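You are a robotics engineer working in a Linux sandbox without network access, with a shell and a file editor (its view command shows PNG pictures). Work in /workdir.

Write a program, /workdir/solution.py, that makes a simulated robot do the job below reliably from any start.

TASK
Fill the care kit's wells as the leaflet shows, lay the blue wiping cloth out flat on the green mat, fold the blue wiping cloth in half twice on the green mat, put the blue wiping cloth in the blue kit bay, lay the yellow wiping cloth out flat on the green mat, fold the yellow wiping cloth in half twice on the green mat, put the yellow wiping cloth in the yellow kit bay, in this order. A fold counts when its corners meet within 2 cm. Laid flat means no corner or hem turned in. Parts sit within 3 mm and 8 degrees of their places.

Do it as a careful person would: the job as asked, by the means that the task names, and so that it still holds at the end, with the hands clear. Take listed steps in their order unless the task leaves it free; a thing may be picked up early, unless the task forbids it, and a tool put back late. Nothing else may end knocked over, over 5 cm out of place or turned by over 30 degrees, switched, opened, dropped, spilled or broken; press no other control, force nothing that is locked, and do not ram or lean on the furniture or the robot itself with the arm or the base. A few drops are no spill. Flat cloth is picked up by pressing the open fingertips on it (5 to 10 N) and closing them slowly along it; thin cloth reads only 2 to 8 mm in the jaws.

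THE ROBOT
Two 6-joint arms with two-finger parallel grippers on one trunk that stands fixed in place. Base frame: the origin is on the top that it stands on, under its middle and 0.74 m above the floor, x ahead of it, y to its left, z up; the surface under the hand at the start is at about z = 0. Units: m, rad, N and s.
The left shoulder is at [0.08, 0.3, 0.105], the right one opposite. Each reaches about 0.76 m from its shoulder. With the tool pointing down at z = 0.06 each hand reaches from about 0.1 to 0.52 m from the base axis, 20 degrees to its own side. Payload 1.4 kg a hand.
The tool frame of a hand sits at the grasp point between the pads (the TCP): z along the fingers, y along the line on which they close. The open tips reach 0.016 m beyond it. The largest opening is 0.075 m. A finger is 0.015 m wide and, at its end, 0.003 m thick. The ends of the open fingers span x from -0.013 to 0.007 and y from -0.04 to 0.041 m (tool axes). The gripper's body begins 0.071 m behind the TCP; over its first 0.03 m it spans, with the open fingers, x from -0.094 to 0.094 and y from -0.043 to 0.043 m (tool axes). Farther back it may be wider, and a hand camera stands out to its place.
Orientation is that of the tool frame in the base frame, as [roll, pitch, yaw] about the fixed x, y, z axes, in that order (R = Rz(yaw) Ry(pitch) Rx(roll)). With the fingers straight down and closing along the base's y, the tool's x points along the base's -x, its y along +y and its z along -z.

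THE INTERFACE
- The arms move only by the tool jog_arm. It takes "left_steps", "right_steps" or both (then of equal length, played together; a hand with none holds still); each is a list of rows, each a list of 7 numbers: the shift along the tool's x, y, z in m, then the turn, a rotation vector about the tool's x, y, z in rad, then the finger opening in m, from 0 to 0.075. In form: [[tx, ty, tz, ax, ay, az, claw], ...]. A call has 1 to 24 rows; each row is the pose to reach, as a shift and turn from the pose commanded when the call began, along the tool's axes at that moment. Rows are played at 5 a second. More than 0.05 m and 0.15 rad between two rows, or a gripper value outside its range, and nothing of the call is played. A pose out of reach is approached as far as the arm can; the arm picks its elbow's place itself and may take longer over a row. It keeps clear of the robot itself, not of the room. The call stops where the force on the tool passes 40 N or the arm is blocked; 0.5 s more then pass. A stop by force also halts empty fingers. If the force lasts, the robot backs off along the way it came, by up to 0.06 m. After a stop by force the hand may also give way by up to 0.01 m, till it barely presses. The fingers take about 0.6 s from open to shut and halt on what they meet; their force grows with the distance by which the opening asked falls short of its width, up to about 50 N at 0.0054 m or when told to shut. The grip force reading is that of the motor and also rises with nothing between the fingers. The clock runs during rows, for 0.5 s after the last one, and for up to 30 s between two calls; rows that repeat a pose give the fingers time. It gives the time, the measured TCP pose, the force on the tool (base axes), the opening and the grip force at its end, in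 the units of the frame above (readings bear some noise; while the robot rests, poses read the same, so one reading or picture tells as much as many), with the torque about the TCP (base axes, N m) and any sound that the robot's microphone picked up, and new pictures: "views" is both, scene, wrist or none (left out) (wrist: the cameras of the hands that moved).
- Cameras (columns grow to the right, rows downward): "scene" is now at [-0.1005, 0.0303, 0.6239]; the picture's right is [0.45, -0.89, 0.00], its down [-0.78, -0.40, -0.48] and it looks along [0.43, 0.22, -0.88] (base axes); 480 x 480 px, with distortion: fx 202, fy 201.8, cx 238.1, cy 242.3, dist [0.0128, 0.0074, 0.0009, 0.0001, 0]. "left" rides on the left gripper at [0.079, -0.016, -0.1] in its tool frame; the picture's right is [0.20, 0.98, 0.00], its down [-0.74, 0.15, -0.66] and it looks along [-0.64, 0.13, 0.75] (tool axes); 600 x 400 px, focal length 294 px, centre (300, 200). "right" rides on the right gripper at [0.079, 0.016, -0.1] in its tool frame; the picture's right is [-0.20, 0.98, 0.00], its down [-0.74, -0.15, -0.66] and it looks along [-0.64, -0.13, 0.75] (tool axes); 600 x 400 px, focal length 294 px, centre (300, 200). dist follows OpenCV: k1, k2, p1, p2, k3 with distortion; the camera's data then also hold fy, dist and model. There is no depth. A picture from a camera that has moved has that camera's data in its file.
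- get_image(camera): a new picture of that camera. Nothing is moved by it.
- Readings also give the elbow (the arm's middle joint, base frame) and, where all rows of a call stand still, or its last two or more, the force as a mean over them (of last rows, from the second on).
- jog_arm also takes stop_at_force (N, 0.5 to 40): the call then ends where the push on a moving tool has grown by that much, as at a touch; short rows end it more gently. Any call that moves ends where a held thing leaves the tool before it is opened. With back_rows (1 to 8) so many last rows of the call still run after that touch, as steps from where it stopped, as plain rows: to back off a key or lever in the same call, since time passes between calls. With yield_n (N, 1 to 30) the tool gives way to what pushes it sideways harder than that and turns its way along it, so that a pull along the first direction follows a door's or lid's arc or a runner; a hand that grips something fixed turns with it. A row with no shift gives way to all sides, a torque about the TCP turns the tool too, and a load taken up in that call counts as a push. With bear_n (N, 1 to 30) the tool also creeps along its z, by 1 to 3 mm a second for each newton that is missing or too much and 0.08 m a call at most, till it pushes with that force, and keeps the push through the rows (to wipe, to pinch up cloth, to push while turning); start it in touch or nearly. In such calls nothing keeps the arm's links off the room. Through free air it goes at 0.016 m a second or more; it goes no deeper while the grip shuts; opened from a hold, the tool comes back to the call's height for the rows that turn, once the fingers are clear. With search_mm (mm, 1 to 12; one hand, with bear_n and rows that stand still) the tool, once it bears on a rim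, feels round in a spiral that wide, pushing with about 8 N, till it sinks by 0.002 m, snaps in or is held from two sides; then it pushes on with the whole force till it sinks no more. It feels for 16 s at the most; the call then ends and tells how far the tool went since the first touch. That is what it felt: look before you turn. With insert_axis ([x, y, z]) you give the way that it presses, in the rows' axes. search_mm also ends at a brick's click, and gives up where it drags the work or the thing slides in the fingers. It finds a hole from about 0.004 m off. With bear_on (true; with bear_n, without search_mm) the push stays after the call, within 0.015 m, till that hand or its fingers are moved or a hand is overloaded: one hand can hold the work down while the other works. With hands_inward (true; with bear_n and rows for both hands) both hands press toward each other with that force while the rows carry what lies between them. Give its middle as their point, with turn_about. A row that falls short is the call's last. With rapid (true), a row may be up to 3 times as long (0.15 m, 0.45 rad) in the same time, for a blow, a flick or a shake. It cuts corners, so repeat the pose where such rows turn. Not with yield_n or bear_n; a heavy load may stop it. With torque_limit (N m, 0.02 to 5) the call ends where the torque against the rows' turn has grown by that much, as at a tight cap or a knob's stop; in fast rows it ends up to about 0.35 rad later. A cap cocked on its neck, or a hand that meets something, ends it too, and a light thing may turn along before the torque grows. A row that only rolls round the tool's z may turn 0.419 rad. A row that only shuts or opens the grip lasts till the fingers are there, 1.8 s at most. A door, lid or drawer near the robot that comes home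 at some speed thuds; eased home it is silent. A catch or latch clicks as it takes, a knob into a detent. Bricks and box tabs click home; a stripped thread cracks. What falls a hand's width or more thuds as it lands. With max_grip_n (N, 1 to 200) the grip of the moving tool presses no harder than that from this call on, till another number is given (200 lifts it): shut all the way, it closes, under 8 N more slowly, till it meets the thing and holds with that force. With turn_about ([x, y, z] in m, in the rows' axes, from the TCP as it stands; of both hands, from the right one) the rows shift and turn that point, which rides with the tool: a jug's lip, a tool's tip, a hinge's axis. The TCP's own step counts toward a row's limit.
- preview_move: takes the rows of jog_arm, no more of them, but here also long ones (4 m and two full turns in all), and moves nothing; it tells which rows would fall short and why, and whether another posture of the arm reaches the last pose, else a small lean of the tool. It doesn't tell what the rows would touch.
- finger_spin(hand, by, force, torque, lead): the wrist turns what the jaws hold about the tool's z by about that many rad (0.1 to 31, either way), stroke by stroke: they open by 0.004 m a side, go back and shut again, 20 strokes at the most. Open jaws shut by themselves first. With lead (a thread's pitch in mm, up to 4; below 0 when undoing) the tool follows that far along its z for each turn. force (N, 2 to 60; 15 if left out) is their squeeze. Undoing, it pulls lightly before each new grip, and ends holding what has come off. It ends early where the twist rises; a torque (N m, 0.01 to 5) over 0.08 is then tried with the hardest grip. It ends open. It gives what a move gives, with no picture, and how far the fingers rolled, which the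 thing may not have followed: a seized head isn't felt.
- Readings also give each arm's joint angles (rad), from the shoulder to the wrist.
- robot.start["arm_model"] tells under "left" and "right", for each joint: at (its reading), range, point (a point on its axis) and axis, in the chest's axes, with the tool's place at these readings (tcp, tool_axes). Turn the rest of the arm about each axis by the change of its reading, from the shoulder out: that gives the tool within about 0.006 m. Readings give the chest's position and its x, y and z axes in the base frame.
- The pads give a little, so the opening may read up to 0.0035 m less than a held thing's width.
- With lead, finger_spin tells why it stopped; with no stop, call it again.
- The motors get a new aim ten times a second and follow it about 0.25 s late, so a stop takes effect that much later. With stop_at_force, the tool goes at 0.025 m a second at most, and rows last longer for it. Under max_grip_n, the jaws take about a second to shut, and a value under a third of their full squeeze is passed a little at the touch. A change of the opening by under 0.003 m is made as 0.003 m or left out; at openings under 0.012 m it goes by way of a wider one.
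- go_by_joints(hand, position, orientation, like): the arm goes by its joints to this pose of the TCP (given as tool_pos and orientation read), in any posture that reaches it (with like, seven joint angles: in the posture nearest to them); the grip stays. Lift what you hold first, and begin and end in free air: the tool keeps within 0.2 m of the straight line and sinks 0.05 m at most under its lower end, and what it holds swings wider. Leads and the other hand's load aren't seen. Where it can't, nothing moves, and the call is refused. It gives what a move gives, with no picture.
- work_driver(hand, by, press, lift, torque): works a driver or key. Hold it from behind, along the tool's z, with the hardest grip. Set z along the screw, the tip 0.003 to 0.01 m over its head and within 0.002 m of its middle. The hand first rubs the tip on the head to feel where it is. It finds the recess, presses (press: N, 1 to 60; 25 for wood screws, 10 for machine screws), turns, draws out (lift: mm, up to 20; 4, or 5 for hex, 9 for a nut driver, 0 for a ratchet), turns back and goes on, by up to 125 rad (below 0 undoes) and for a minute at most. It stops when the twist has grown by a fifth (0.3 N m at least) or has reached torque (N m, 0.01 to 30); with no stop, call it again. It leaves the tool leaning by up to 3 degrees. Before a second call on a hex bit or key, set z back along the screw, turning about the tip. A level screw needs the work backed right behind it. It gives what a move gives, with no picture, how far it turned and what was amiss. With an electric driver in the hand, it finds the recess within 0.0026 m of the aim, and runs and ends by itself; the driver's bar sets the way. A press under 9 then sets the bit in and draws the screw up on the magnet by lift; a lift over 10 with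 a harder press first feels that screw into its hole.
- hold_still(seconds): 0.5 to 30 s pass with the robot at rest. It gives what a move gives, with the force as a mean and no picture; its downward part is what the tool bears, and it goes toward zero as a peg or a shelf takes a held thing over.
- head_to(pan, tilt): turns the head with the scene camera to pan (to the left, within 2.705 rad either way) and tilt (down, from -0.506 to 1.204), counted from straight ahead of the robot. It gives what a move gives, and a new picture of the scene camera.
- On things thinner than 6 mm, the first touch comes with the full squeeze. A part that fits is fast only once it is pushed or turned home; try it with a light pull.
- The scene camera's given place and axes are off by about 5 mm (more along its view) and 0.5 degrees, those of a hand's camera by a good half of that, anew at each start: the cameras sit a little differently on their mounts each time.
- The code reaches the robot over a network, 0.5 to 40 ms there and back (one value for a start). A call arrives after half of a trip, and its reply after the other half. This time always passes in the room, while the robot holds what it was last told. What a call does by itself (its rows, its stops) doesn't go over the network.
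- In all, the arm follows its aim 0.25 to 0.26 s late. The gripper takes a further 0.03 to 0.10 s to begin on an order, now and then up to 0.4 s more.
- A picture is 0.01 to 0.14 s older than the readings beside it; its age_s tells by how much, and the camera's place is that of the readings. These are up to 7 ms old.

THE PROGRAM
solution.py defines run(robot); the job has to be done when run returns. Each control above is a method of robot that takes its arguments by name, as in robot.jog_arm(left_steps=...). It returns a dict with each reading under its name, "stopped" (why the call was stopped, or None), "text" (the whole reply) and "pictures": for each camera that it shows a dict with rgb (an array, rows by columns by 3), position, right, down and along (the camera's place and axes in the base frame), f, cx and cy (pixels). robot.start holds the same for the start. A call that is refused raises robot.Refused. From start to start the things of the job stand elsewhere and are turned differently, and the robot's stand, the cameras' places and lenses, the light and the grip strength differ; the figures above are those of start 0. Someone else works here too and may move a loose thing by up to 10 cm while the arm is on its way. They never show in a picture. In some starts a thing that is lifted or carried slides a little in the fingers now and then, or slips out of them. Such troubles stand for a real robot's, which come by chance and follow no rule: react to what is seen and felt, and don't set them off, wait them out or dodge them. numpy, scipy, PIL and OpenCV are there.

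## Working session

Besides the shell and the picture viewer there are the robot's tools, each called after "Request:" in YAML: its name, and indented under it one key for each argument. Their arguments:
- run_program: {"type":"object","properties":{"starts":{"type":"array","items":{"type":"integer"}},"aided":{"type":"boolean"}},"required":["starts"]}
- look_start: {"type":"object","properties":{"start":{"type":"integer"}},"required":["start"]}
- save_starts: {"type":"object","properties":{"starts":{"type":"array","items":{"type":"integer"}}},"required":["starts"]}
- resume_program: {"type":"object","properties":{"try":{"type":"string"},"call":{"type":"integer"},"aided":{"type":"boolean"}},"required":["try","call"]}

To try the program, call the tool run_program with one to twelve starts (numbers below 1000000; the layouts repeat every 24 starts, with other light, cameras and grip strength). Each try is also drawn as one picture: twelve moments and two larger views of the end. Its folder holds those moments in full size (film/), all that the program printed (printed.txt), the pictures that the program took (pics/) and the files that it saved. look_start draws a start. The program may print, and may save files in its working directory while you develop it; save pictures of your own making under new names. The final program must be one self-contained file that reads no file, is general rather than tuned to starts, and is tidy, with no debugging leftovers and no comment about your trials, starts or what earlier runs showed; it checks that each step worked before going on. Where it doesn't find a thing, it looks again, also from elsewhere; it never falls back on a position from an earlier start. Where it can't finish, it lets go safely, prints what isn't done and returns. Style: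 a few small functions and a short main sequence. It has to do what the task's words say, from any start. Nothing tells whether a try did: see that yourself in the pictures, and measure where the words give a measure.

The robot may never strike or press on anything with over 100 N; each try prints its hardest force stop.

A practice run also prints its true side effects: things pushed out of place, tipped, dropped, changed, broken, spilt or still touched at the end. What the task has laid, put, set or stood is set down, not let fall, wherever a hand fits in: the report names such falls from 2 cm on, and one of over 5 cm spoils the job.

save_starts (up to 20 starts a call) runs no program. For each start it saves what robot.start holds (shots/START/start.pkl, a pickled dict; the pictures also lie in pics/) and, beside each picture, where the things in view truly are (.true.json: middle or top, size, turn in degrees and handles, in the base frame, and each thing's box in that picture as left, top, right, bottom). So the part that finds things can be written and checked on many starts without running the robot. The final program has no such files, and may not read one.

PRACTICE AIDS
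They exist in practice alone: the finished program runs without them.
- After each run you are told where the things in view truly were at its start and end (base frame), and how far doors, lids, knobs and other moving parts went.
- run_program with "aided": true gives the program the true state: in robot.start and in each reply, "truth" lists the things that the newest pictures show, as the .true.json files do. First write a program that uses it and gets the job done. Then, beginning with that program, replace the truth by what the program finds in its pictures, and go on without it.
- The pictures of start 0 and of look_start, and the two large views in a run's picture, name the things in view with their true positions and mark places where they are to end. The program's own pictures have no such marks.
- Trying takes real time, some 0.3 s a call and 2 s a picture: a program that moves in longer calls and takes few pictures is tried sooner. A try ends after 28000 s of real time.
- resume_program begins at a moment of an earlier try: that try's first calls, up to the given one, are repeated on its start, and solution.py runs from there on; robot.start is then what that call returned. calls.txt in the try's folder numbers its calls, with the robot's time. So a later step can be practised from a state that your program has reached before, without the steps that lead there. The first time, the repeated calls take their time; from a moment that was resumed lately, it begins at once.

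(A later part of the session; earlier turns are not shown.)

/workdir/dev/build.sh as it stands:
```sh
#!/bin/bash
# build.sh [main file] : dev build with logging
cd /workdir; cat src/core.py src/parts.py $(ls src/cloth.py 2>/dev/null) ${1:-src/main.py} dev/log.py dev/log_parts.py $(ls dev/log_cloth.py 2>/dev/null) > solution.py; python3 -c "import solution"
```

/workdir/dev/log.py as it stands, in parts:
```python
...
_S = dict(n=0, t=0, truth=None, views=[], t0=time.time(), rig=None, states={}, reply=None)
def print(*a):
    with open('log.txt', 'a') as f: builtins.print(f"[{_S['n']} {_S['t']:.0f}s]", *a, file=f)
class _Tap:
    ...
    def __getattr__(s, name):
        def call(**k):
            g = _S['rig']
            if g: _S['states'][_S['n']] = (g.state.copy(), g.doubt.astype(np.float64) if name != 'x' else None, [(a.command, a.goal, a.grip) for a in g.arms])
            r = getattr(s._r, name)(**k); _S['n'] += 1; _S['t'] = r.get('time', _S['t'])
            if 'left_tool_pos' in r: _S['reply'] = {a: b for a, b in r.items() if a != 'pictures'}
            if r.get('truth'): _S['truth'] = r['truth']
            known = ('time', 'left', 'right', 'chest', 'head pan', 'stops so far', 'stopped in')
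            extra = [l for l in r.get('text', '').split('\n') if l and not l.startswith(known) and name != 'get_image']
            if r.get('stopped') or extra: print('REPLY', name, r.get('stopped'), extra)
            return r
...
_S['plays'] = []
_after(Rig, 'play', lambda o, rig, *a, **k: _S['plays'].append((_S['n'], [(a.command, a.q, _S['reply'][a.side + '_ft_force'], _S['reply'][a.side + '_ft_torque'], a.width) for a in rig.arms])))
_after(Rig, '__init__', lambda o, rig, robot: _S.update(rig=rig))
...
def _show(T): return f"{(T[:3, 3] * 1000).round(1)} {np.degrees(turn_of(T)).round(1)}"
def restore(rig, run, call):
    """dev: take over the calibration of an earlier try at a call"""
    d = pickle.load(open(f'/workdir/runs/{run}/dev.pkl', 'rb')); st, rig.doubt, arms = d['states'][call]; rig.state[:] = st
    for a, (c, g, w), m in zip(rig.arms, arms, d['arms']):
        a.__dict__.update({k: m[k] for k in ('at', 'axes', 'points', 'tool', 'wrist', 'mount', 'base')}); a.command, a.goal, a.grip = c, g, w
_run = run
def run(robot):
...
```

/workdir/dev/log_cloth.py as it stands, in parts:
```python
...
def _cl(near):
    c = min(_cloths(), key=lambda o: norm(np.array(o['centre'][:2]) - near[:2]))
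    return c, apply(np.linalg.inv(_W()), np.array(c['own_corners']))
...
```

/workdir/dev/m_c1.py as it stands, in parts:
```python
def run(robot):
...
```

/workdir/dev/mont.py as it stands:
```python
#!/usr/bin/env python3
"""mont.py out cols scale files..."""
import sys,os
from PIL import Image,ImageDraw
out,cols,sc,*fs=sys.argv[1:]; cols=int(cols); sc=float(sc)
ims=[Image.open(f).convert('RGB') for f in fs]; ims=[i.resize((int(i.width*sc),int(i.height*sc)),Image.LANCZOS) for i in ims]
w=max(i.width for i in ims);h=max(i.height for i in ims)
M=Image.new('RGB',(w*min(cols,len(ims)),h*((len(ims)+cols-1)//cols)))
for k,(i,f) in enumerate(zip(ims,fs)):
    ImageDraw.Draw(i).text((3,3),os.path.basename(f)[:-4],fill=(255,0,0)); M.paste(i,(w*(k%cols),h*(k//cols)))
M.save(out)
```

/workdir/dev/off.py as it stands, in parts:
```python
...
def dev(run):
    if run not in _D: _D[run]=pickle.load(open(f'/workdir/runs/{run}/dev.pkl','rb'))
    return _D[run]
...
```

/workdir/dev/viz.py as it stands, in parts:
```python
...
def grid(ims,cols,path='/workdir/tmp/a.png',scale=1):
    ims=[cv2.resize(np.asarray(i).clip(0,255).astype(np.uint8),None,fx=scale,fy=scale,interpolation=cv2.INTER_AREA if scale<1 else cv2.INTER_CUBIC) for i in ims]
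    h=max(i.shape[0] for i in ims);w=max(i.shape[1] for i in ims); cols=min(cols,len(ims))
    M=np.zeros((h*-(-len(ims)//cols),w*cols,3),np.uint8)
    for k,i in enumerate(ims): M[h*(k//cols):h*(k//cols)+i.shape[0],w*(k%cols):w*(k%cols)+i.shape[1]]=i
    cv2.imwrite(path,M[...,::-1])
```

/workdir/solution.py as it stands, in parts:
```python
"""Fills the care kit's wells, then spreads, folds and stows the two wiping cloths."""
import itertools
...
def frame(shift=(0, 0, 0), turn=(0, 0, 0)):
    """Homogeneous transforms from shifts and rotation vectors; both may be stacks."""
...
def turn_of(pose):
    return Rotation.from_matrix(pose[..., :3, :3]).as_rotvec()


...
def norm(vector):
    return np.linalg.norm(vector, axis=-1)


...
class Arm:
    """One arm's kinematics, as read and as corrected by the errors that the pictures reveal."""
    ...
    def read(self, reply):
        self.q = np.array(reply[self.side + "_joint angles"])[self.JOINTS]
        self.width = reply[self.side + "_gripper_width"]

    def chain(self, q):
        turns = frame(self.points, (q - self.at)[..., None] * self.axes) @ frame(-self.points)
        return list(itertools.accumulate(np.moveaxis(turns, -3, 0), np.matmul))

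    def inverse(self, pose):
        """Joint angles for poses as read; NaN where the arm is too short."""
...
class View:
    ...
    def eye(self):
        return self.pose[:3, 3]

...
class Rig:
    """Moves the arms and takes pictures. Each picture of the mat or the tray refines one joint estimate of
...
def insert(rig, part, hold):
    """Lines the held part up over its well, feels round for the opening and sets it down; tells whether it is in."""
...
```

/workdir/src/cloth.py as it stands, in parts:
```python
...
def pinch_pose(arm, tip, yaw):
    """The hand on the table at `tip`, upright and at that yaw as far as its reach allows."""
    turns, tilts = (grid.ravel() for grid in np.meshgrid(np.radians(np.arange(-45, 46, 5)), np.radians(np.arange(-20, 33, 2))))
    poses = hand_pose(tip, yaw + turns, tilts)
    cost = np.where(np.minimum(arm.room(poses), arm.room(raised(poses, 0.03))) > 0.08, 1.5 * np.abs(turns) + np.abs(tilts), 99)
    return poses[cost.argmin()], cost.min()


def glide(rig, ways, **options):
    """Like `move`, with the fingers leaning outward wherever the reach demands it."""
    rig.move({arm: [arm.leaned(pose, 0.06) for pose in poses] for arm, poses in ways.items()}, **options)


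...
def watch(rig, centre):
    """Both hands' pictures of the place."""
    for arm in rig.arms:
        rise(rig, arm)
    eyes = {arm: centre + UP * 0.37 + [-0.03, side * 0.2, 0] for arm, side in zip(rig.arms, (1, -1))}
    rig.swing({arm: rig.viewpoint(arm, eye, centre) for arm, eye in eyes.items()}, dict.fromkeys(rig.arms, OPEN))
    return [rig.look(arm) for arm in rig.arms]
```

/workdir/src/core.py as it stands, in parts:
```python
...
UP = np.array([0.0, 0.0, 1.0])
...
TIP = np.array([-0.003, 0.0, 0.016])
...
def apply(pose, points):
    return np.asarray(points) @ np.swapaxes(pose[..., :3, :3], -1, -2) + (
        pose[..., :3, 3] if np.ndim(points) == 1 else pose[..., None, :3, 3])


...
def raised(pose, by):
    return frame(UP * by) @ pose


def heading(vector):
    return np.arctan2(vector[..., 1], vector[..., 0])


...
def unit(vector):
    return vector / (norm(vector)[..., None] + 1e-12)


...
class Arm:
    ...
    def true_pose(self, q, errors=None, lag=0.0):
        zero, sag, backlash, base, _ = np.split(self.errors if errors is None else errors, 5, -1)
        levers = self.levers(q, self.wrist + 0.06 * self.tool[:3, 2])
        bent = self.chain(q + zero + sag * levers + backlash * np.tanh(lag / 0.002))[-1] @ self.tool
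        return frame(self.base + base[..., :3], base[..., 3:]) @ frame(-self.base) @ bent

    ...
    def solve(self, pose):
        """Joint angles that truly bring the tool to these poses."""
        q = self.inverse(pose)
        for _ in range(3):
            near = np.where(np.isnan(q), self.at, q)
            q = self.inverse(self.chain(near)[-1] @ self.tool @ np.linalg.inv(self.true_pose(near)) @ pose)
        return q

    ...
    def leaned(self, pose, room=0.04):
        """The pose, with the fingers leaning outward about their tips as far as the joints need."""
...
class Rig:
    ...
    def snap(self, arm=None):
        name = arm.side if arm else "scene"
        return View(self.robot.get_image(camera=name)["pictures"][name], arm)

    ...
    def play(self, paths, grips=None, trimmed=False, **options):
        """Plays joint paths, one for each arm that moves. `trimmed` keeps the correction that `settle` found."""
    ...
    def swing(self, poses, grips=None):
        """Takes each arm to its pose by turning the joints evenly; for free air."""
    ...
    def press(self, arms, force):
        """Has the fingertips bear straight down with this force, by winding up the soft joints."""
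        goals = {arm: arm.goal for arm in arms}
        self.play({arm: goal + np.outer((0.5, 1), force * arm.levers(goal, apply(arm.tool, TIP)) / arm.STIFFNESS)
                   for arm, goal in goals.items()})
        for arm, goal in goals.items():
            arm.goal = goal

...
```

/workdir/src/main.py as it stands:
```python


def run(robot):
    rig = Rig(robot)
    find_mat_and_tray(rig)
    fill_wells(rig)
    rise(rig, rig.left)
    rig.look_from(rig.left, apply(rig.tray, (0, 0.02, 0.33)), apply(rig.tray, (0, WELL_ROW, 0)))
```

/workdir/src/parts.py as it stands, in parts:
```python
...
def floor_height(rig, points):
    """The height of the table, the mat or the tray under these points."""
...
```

```bash
cd /workdir; d=$(ls -d runs/* | tail -1); echo $d; cut -c1-260 $d/log.txt; dev/mont.py tmp/a.png 4 0.8 $(ls $d/pics/*.png | tail -12)
```

```text
runs/012_start1
[0 0s] Traceback (most recent call last):
  File "solution.py", line 972, in run
    try: _run(_Tap(robot))
         ~~~~^^^^^^^^^^^^^
  File "solution.py", line 898, in run
    rig = Rig(robot); restore(rig, '010_start1', 163); L, R = rig.arms
  File "solution.py", line 946, in g
    out = f(*a, **k)
  File "solution.py", line 357, in __init__
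    self.right = Arm("right", robot.start, self.state[self.RIGHT])
                 ~~~^^^^^^^^^^^^^^^^^^^^^^^^^^^^^^^^^^^^^^^^^^^^^^
  File "solution.py", line 121, in __init__
    self.mount = np.linalg.inv(self.chain(self.q)[-1] @ self.tool) @ camera_pose(start["pictures"][side])
                                                                                 ~~~~~~~~~~~~~~~~~^^^^^^
KeyError: 'right'
```

View /workdir/tmp/a.png

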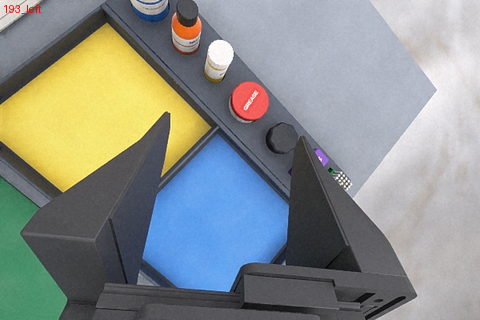

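```bash
cd /workdir && python3 - <<'E'
s=open('dev/log.py').read()
a=s.index('def restore'); b=s.index('_run = run')
s=s[:a]+'''def resumed(robot, run, call):
    """dev: the rig of an earlier try at one of its own calls"""
    d = pickle.load(open(f'/workdir/runs/{run}/dev.pkl', 'rb')); rig = Rig.__new__(Rig); rig.robot = robot
    st, doubt, arms = d['states'][call]; rig.state = st.copy(); rig.doubt = doubt.copy(); rig.arms = rig.left, rig.right = Arm.__new__(Arm), Arm.__new__(Arm)
    last = [p for n, p in d['plays'] if n <= call][-1]
    for a, (c, g, w), m, sl, p in zip(rig.arms, arms, d['arms'], (Rig.LEFT, Rig.RIGHT), last):
        a.__dict__.update(m); a.errors = rig.state[sl]; a.command, a.goal, a.grip, a.q, a.width = c, g, w, p[1], p[4]
    _S['rig'] = rig; _S['n'] = call; _S['plays'].append((call, last))
    return rig
'''+s[b:]
open('dev/log.py','w').write(s)
s=open('dev/m_c1.py').read()
s=s.replace("rig = Rig(robot); restore(rig, '010_start1', 163)","rig = resumed(robot, '010_start1', 163)")
open('dev/m_c1.py','w').write(s)
E
cat > dev/dry.py <<'E'
"""dry run of solution.py on a mock robot (perfect tracking, grey pictures). args: run whose last truth is used"""
import sys,os,pickle,numpy as np
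sys.path.insert(0,'/workdir'); os.makedirs('/tmp/dry_start1',exist_ok=True); os.chdir('/tmp/dry_start1'); open('log.txt','w')
import solution as S
start=pickle.load(open('/workdir/shots/1/start.pkl','rb'))
views=pickle.load(open(f'/workdir/runs/{sys.argv[1] if len(sys.argv)>1 else "010_start1"}/dev.pkl','rb'))['views']
truth=[v['truth'] for v in views if v['truth'] and sum(o['name']=='wiping cloth' for o in v['truth'])==2][-1]
class Refused(Exception): pass
class R:
    start=start; Refused=Refused; t=0
    def reply(s,**k): return dict(time=R.t,stopped=None,text='',truth=truth,**k)
    def head_to(s,**k): return s.reply()
    def hold_still(s,**k): return s.reply()
    def get_image(s,camera):
        p=dict(start['pictures'][camera]); p['rgb']=p['rgb']*0+150; return s.reply(pictures={camera:p})
    def jog_arm(s,**k):
        out={}
        for a in S._S['rig'].arms:
            q,w=a.q,a.width
            if a.side+'_steps' in k:
                rows=np.array(k[a.side+'_steps']); P=S.frame(rows[:,:3],rows[:,3:6]); st=np.linalg.inv(np.r_[[np.eye(4)],P[:-1]])@P; m=3 if k.get('rapid') else 1
                if S.norm(st[:,:3,3]).max()>.05*m or S.norm(S.turn_of(st)).max()>.15*m: raise Refused('row too long')
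                q=a.inverse(a.chain(a.command)[-1]@a.tool@P[-1]); w=max(rows[-1,6],.003); n=len(rows)
            out.update({a.side+'_joint angles':np.insert(q,2,0),a.side+'_gripper_width':w,a.side+'_ft_force':[0]*3,a.side+'_ft_torque':[0]*3,a.side+'_tool_pos':[0]*3})
        R.t+=n/5+.5
        return s.reply(**out)
S.run(R()); L=open('log.txt').read().split('\n'); print('\n'.join(l[:200] for l in (L[-14:] if any('Traceback' in l for l in L) else L[-2:])))
E
dev/build.sh dev/m_c1.py; python3 dev/dry.py
```

```text
[212 52s] END real 1 cpu 1 pics 14
```

Request:
resume_program:
  try: "010_start1"
  call: 163
  aided: true

```text
start 1: the program ran to its end; ended at 289 s after 49 calls; force stops 0; side effects: none; picture: runs/013_start1/film.png
truly, at the start (base frame, m): cleaner bottle middle [0.227, 0.339, 0.057], turned 70.0 degrees; defoamer bottle middle [0.196, 0.184, 0.045], turned 86.0 degrees; test strip tube middle [0.369, 0.28, 0.039], turned 98.0 degrees; grease pot middle [0.315, 0.38, 0.024], turned 90.0 degrees; drain stopper middle [0.379, 0.145, 0.022], turned 88.0 degrees; fuse case middle [0.228, 0.254, 0.025], turned 106.0 degrees; hand brush middle [0.302, 0.147, 0.024], turned 74.0 degrees; wiping cloth middle [0.378, -0.049, 0.019], its own corners [[0.423, -0.158, 0.024], [0.366, -0.081, 0.001], [0.276, 0.072, 0.003], [0.41, -0.138, 0.039]], 25% lying open; green mat top [0.335, 0.25, 0.002], turned 90.0 degrees; blue kit bay top [0.412, 0.555, 0.004], turned 90.0 degrees; wiping cloth middle [0.166, -0.065, 0.016], its own corners [[0.281, -0.098, 0.003], [0.185, -0.076, 0.001], [0.16, 0.085, 0.011], [0.046, -0.073, 0.003]], 30% lying open; yellow kit bay top [0.218, 0.555, 0.004], turned 90.0 degrees; care kit tray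 middle [0.315, 0.597, 0.012], turned 90.0 degrees
truly, at the end (base frame, m): drain stopper middle [0.385, 0.697, 0.024], turned -172.0 degrees; fuse case middle [0.438, 0.697, 0.027], turned 90.0 degrees; hand brush middle [0.487, 0.697, 0.026], turned 90.0 degrees; wiping cloth middle [0.315, 0.024, 0.014], its own corners [[0.209, 0.088, 0.028], [0.363, 0.032, 0.001], [0.434, 0.057, 0.002], [0.22, 0.091, 0.012]], 38% lying open; green mat top [0.335, 0.25, 0.002], turned 90.0 degrees; blue kit bay top [0.412, 0.555, 0.004], turned 90.0 degrees; wiping cloth middle [0.166, -0.065, 0.016], its own corners [[0.281, -0.098, 0.003], [0.185, -0.076, 0.001], [0.16, 0.085, 0.011], [0.046, -0.073, 0.003]], 30% lying open; care kit tray middle [0.315, 0.597, 0.012], turned 90.0 degrees
```

```bash
cd /workdir; d=$(ls -d runs/* | tail -1); echo $d; cut -c1-260 $d/log.txt; dev/mont.py tmp/a.png 4 0.8 $(ls $d/pics/*.png | tail -12)
```

```text
runs/013_start1
[173 244s] blue [[413, -158, 24], [356, -81, 1], [266, 72, 3], [400, -138, 39]] sides [ 99. 178. 252.  28.] open 0.25 top 0.06 w [0.0749, 0.0749] tips [[245, 92, 248], [258, -177, 239]]
[179 255s] pinched [[414, -149, 12], [369, -75, 1], [268, 74, 4], [403, -129, 19]] sides [ 87. 180. 244.  24.] open 0.26 top 0.053 w [0.0, 0.0032] tips [[271, 62, 2], [372, -126, 5]]
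[182 261s] stretch 0.18 -1.3
[183 262s] stretch 0.19 -2.2
[184 263s] stretch 0.2 -2.4
[185 264s] stretch 0.21 -1.0
[186 264s] stretch 0.22 -2.6
[187 265s] stretch 0.23 -1.7
[188 266s] stretch 0.24 -2.1
[189 267s] stretch 0.25 -2.1
[190 268s] stretch 0.26 -1.9
[191 269s] stretch 0.27 -2.1
[192 270s] stretch 0.28 -2.3
[193 270s] stretch 0.29 -1.8
[194 271s] stretch 0.3 -1.2
[195 272s] stretch 0.31 -2.6
[196 273s] stretch 0.32 -1.9
[197 273s] stretch 0.33 -1.9
[198 273s] hanging [[426, 31, 326], [327, 19, 83], [327, 38, 55], [403, 38, 325]] sides [263.  34. 280.  24.] open 0.1 top 0.333 w [0.0, 0.0032] tips [[401, 365, 310], [390, 34, 305]]
[204 280s] laid [[250, 49, 27], [354, 33, 1], [425, 57, 2], [243, 64, 27]] sides [108.  75. 184.  17.] open 0.35 top 0.046 w [0.0, 0.0032] tips [[211, 386, 12], [214, 55, 14]]
[212 289s] released [[199, 89, 28], [353, 33, 1], [424, 58, 2], [210, 92, 12]] sides [166.  75. 217.  20.] open 0.38 top 0.046 w [0.0749, 0.0749] tips [[293, 348, 206], [328, 83, 240]]
[212 289s] END real 191 cpu 1 pics 14
```

View /workdir/tmp/a.png

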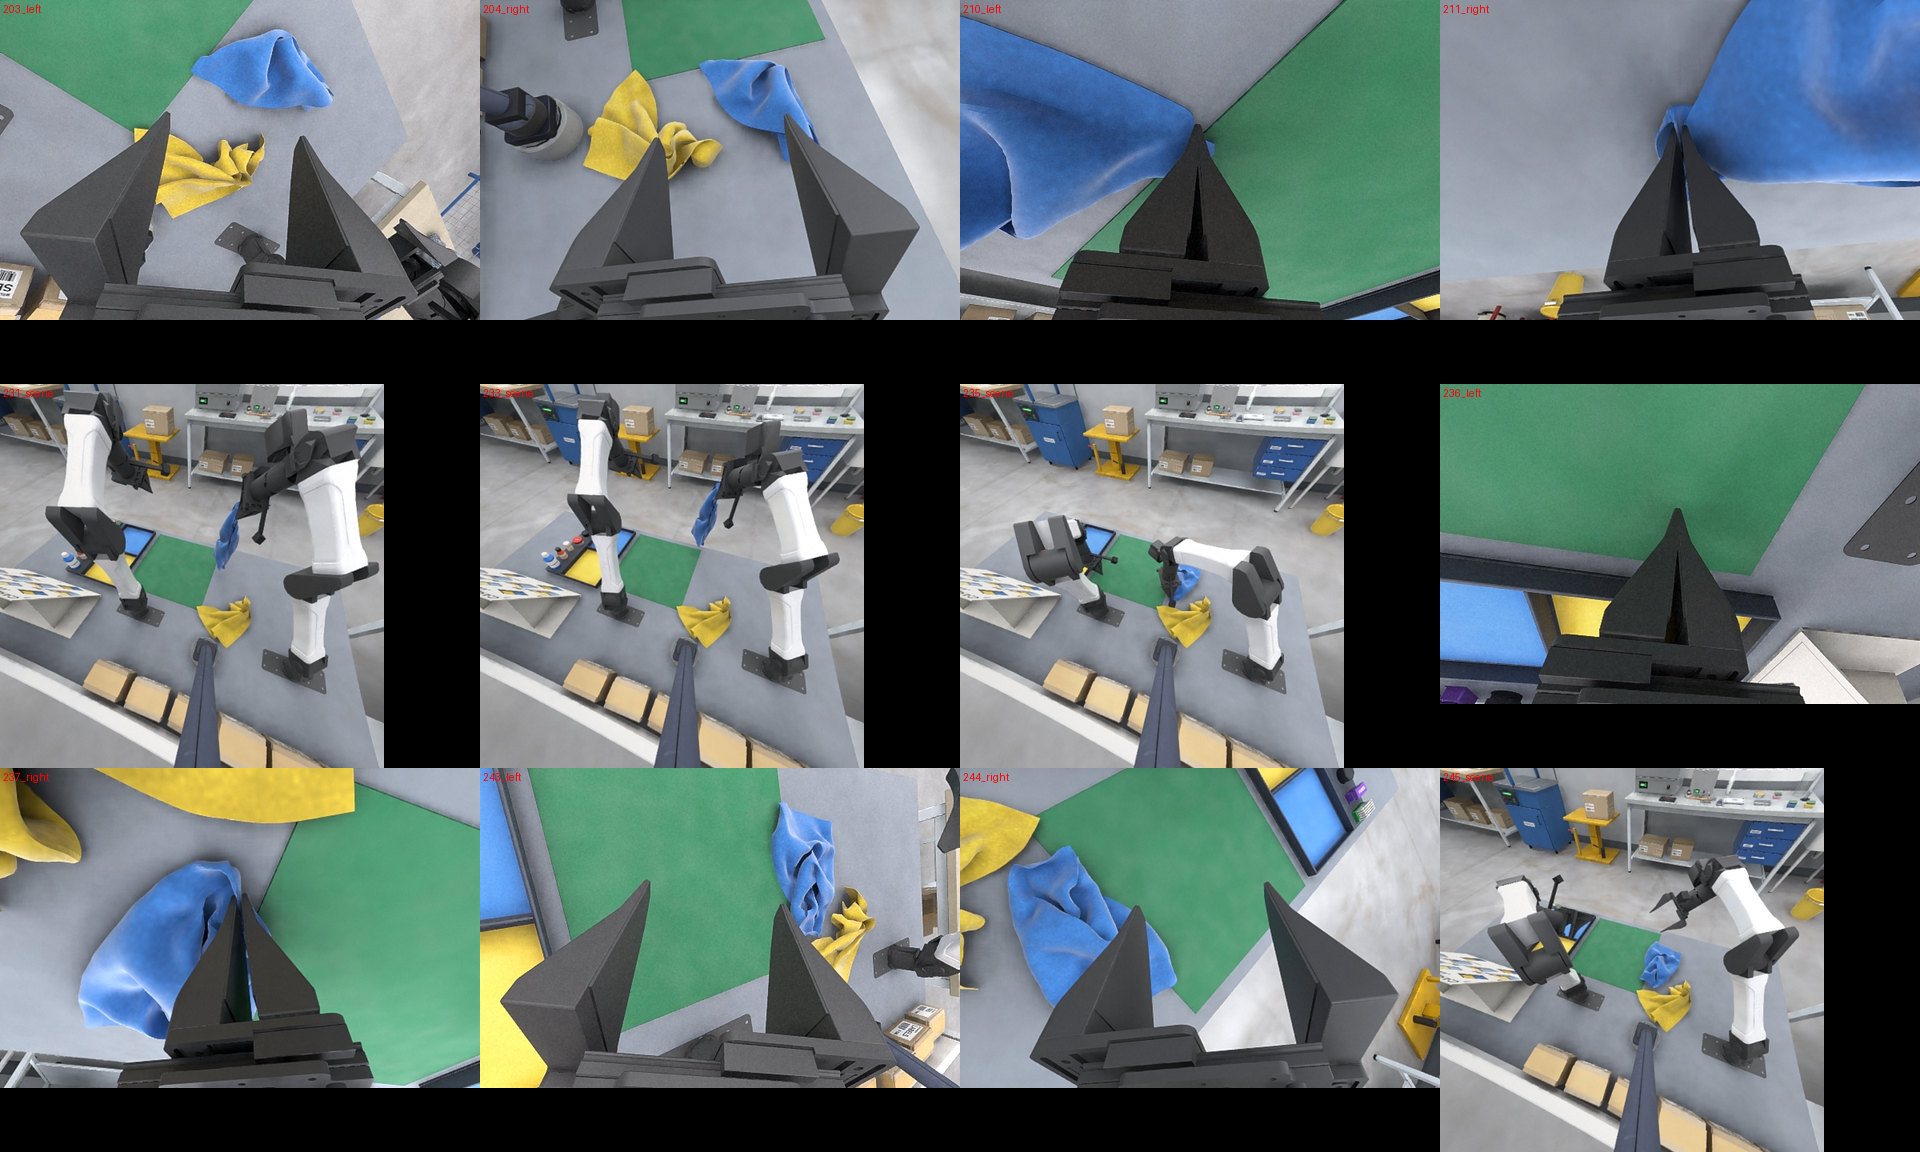

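```bash
cd /workdir && cat > dev/m_c2.py <<'E'


def pinch_v(rig, spots, opening, out, force, slide, rows, roll=0):
    """spots: arm -> (edge point, inward dir, yaw). out: how far the outer finger starts outside. slide: 1 inner fixed, -1 outer fixed"""
    poses = {}
    for arm, (p, inw, yaw) in spots.items():
        tip = p + inw * (opening / 2 - out); tip[2] = floor_height(rig, tip)
        poses[arm] = frame(tip, np.cross(inw, UP) * roll) @ frame(-tip) @ pinch_pose(arm, tip, yaw)[0]
    rig.swing({arm: arm.leaned(raised(pose, 0.05)) for arm, pose in poses.items()}, dict.fromkeys(poses, opening))
    glide(rig, {arm: [pose] for arm, pose in poses.items()}, speed=0.1)
    rig.press(poses, force)
    widths = np.r_[np.linspace(opening, 0.012, rows + 1)[1:], 0, 0, 0]
    rig.play({arm: arm.solve(frame(np.outer(opening - widths, slide * spots[arm][1] / 2)) @ pose)
              for arm, pose in poses.items()}, dict.fromkeys(poses, widths), trimmed=True)


def run(robot):
    rig = resumed(robot, '010_start1', 163); L, R = rig.arms
    watch(rig, np.array([.3, .15, 0])); watch(rig, np.array([.28, -.03, 0]))
    for var in ((.036, .006, 7, 0, 6), (.036, .006, 7, -1, 6), (.036, -.005, 7, 0, 6), (.05, .01, 7, 0, 6), (.05, .01, 7, 1, 6), (.036, .006, 7, 0, 6, .05), (.03, .008, 7, 0, 4), (.04, .015, 7, 0, 6), (.036, .006, 4, 0, 3)):
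        a, b = _cl(np.array((.38, -.05)))[1][2], _cl(np.array((.16, -.05)))[1][3]
        ina, inb = unit(np.array([.5, -.85, 0])), unit(np.array([1, .1, 0]))
        pinch_v(rig, {L: (a, ina, heading(ina) + np.pi / 2), R: (b, inb, heading(inb) + np.pi / 2)}, *var)
        w = [m.width for m in rig.arms]; low = {m: m.aim for m in rig.arms}
        glide(rig, {m: [raised(m.aim, .04)] for m in rig.arms}); rig.snap(L); rig.snap(R); rig.snap()
        a2, b2 = _cl(np.array((.38, -.05)))[1][2], _cl(np.array((.16, -.05)))[1][3]
        print(var, w, [m.width for m in rig.arms], 'corner in tool', [((apply(np.linalg.inv(m.pose), p) - TIP) * 1000).round() for m, p in ((L, a2), (R, b2))], a, b)
        glide(rig, {m: [raised(low[m], .005)] for m in rig.arms}); glide(rig, {m: [m.aim] for m in rig.arms}, grips={L: .03, R: .03}, rest=1)
        glide(rig, {m: [raised(m.aim, .05)] for m in rig.arms}); rig.snap()
E
dev/build.sh dev/m_c2.py; python3 dev/dry.py
```

```text
[282 96s] END real 1 cpu 2 pics 40
```

Request:
resume_program:
  try: "010_start1"
  call: 163
  aided: true

```text
start 1: the program ran to its end; ended at 335 s after 119 calls; force stops 0; side effects: none; picture: runs/014_start1/film.png
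truly, at the start (base frame, m): cleaner bottle middle [0.227, 0.339, 0.057], turned 70.0 degrees; defoamer bottle middle [0.196, 0.184, 0.045], turned 86.0 degrees; test strip tube middle [0.369, 0.28, 0.039], turned 98.0 degrees; grease pot middle [0.315, 0.38, 0.024], turned 90.0 degrees; drain stopper middle [0.379, 0.145, 0.022], turned 88.0 degrees; fuse case middle [0.228, 0.254, 0.025], turned 106.0 degrees; hand brush middle [0.302, 0.147, 0.024], turned 74.0 degrees; wiping cloth middle [0.378, -0.049, 0.019], its own corners [[0.423, -0.158, 0.024], [0.366, -0.081, 0.001], [0.276, 0.072, 0.003], [0.41, -0.138, 0.039]], 25% lying open; green mat top [0.335, 0.25, 0.002], turned 90.0 degrees; blue kit bay top [0.412, 0.555, 0.004], turned 90.0 degrees; wiping cloth middle [0.166, -0.065, 0.016], its own corners [[0.281, -0.098, 0.003], [0.185, -0.076, 0.001], [0.16, 0.085, 0.011], [0.046, -0.073, 0.003]], 30% lying open; yellow kit bay top [0.218, 0.555, 0.004], turned 90.0 degrees; care kit tray middle [0.315, 0.597, 0.012], turned 90.0 degrees
truly, at the end (base frame, m): cleaner bottle middle [0.153, 0.696, 0.059], turned 90.0 degrees; defoamer bottle middle [0.211, 0.697, 0.047], turned 116.0 degrees; test strip tube middle [0.261, 0.697, 0.041], turned 128.0 degrees; grease pot middle [0.32, 0.697, 0.026], turned 100.0 degrees; drain stopper middle [0.385, 0.697, 0.024], turned -172.0 degrees; fuse case middle [0.438, 0.697, 0.027], turned 90.0 degrees; hand brush middle [0.487, 0.697, 0.026], turned 90.0 degrees; wiping cloth middle [0.378, -0.049, 0.019], its own corners [[0.423, -0.158, 0.024], [0.366, -0.081, 0.001], [0.276, 0.072, 0.003], [0.41, -0.138, 0.039]], 25% lying open; green mat top [0.335, 0.25, 0.002], turned 90.0 degrees; blue kit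 bay top [0.412, 0.555, 0.004], turned 90.0 degrees; wiping cloth middle [0.166, -0.065, 0.016], its own corners [[0.281, -0.098, 0.003], [0.185, -0.076, 0.001], [0.16, 0.085, 0.011], [0.046, -0.073, 0.003]], 30% lying open; yellow kit bay top [0.218, 0.555, 0.004], turned 90.0 degrees; parts box middle [-0.172, -0.14, 0.045], turned 90.0 degrees; parts box middle [-0.172, -0.01, 0.03], turned 88.0 degrees; parts box middle [-0.172, -0.27, 0.038], turned 92.0 degrees; parts box middle [-0.172, 0.12, 0.038], turned 93.0 degrees
```

```bash
cd /workdir; d=$(ls -d runs/* | tail -1); echo $d; cut -c1-260 $d/log.txt; python3 - $d <<'E'
import sys,glob,cv2; sys.path.insert(0,'dev'); from viz import *
fs=[f for f in sorted(glob.glob(sys.argv[1]+'/pics/*.png')) if 'scene' not in f][-18:]
grid([cv2.imread(f)[60:260,200:400,::-1] for f in fs],6,scale=1.3)
E
```

```text
runs/014_start1
[182 255s] (0.036, 0.006, 7, 0, 6) [0.0, 0.0] [0.0, 0.0] corner in tool [array([-1., 16., 74.]), array([ 2., 18., 97.])] [0.2654 0.0723 0.003 ] [ 0.0354 -0.0726  0.003 ]
[194 263s] (0.036, 0.006, 7, -1, 6) [0.0274, 0.0281] [0.0, 0.0] corner in tool [array([-0., 12., 73.]), array([ 3., 18., 97.])] [0.2654 0.0723 0.003 ] [ 0.0354 -0.0726  0.003 ]
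[206 274s] (0.036, -0.005, 7, 0, 6) [0.0, 0.0] [0.0, 0.0] corner in tool [array([-0., 40., 72.]), array([ 3., 46., 97.])] [0.2654 0.0723 0.003 ] [ 0.0354 -0.0726  0.003 ]
[218 284s] (0.05, 0.01, 7, 0, 6) [0.0, 0.0] [0.0, 0.0] corner in tool [array([-1., 32., 73.]), array([ 3., 38., 98.])] [0.2654 0.0723 0.003 ] [ 0.0354 -0.0726  0.003 ]
[230 294s] (0.05, 0.01, 7, 1, 6) [0.0, 0.0] [0.0, 0.0] corner in tool [array([-0., 57., 73.]), array([ 4., 63., 98.])] [0.2654 0.0723 0.003 ] [ 0.0354 -0.0726  0.003 ]
[242 303s] (0.036, 0.006, 7, 0, 6, 0.05) [0.0, 0.0] [0.0, 0.0] corner in tool [array([-0., 32., 71.]), array([ 2., 38., 95.])] [0.2654 0.0723 0.003 ] [ 0.0354 -0.0726  0.003 ]
[254 313s] (0.03, 0.008, 7, 0, 4) [0.0, 0.0] [0.0, 0.0] corner in tool [array([-1., 24., 75.]), array([ 4., 30., 98.])] [0.2654 0.0723 0.003 ] [ 0.0354 -0.0726  0.003 ]
[266 323s] (0.04, 0.015, 7, 0, 6) [0.0, 0.0] [0.0, 0.0] corner in tool [array([-0., 23., 76.]), array([ 4., 28., 98.])] [0.2654 0.0723 0.003 ] [ 0.0354 -0.0726  0.003 ]
[278 332s] (0.036, 0.006, 4, 0, 3) [0.0, 0.0] [0.0, 0.0] corner in tool [array([-0., 30., 73.]), array([ 3., 34., 98.])] [0.2654 0.0723 0.003 ] [ 0.0354 -0.0726  0.003 ]
[282 335s] END real 158 cpu 2 pics 40
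```

View /workdir/tmp/a.png

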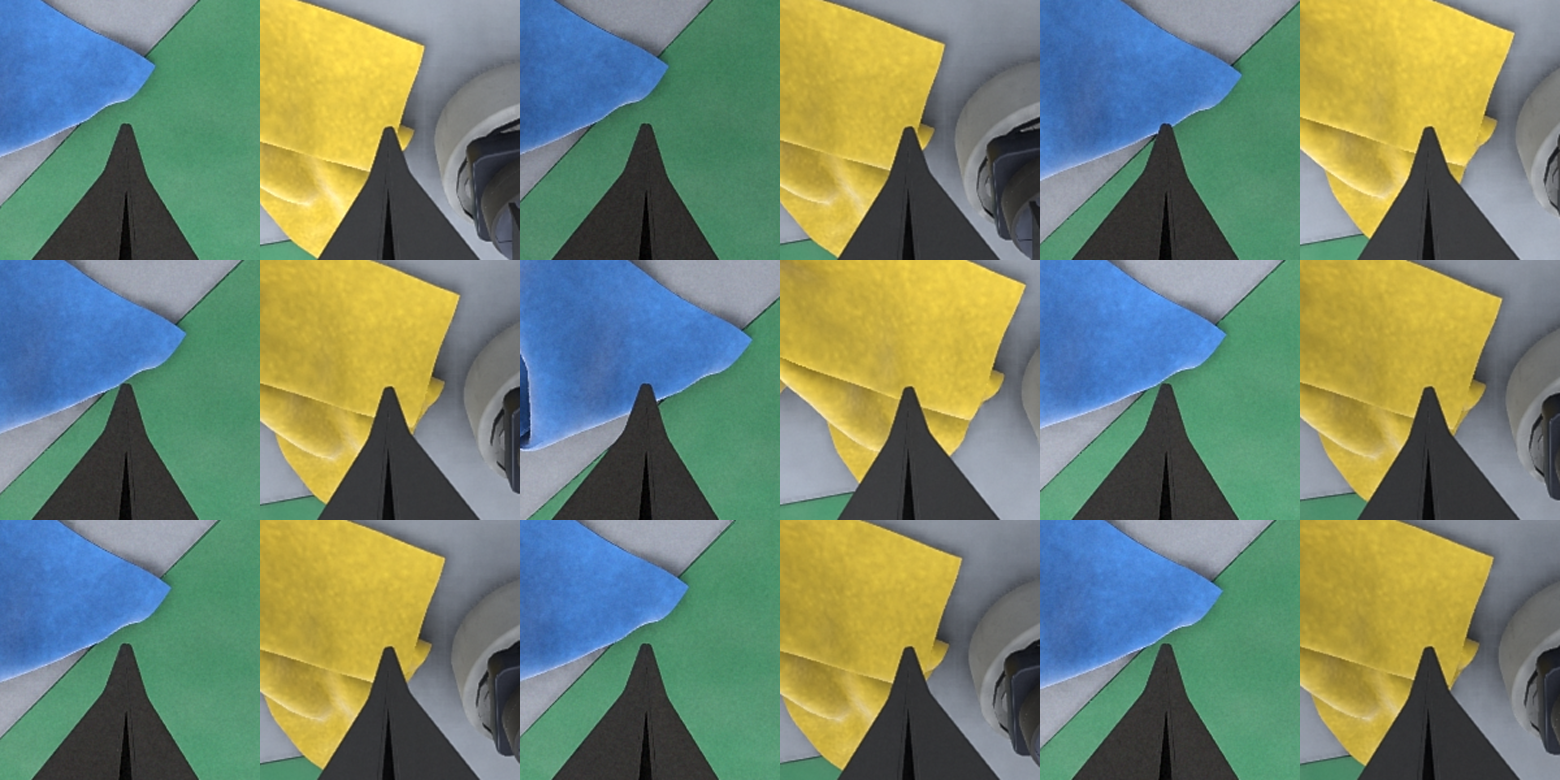

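```bash
cd /workdir && cat > dev/plays.py <<'E'
exec(open('/workdir/dev/off.py').read())
d=dev(sys.argv[1]); A=[]
for m in d['arms']: a=Arm.__new__(Arm); a.__dict__.update(m); A.append(a)
for n,pl in d['plays']:
    if int(sys.argv[2])<=n<=int(sys.argv[3]):
        print(n,*[f"cmd{(apply(a.true_pose(c),TIP)*1000).round()} at{(apply(a.true_pose(q),TIP)*1000).round()} F{np.round(F)} w{w*1000:.1f} |" for a,(c,q,F,M,w) in zip(A,pl) if a.side[0] in (sys.argv[4:] or 'lr')])
E
python3 dev/plays.py 014_start1 171 192; d=runs/014_start1; dev/mont.py tmp/a.png 2 1.6 $(ls $d/pics/*scene.png | head -2)
```

```text
171 cmd[245.  92. 250.] at[245.  93. 248.] F[ 2. -1.  1.] w74.9 | cmd[ 258. -178.  240.] at[ 258. -178.  240.] F[-1.  1. -1.] w74.9 |
175 cmd[272.  62.  50.] at[271.  63.  52.] F[ 2. -2. -0.] w36.0 | cmd[ 47. -71.  50.] at[ 54. -74.  55.] F[-0. -0.  1.] w36.0 |
176 cmd[272.  62.  -0.] at[271.  62.  35.] F[-1. -0. -0.] w36.0 | cmd[ 47. -71.  -0.] at[ 54. -75.  55.] F[ 0.  0. -1.] w36.0 |
177 cmd[268.  72. -13.] at[270.  67.  29.] F[0. 0. 1.] w36.0 | cmd[ 48. -76.  -8.] at[ 54. -75.  55.] F[0. 1. 0.] w36.0 |
178 cmd[268.  72. -13.] at[270.  68.  27.] F[ 1. -2. -0.] w0.0 | cmd[ 48. -76.  -8.] at[ 54. -75.  54.] F[0. 1. 0.] w0.0 |
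179 cmd[271.  62.  40.] at[273.  59.  77.] F[ 2. -2. -1.] w0.0 | cmd[ 47. -71.  40.] at[ 57. -72.  99.] F[-1. -1. -1.] w0.0 |
183 cmd[271.  62.   5.] at[274.  57.  49.] F[ 2. -1.  1.] w0.0 | cmd[ 47. -71.   5.] at[ 55. -70.  68.] F[1. 0. 1.] w0.0 |
184 cmd[271.  62.   5.] at[275.  58.  47.] F[ 1. -0.  1.] w29.9 | cmd[ 47. -71.   5.] at[ 55. -69.  68.] F[-0.  1.  1.] w29.9 |
185 cmd[271.  62.  55.] at[273.  59.  92.] F[-1. -0. -1.] w29.9 | cmd[ 47. -71.  55.] at[ 56. -71. 115.] F[-0. -1. -1.] w29.9 |
187 cmd[272.  62.  50.] at[272.  58.  89.] F[ 3. -2.  1.] w36.0 | cmd[ 47. -71.  50.] at[ 56. -70. 112.] F[0. 0. 1.] w36.0 |
188 cmd[272.  62.  -0.] at[275.  58.  43.] F[ 0. -0.  1.] w36.0 | cmd[ 47. -71.  -0.] at[ 56. -70.  62.] F[-0.  0.  1.] w36.0 |
189 cmd[268.  72. -13.] at[270.  66.  29.] F[-2.  2.  0.] w36.0 | cmd[ 48. -76.  -8.] at[ 55. -74.  55.] F[ 2. -3. -0.] w36.0 |
190 cmd[259.  88. -13.] at[268.  70.  27.] F[ 0. -1.  1.] w27.4 | cmd[ 30. -78.  -8.] at[ 55. -75.  54.] F[ 0. -2. -1.] w28.1 |
191 cmd[262.  78.  40.] at[272.  63.  76.] F[-0.  0. -1.] w0.0 | cmd[ 30. -73.  40.] at[ 56. -71. 100.] F[ 0.  1. -1.] w0.0 |
```

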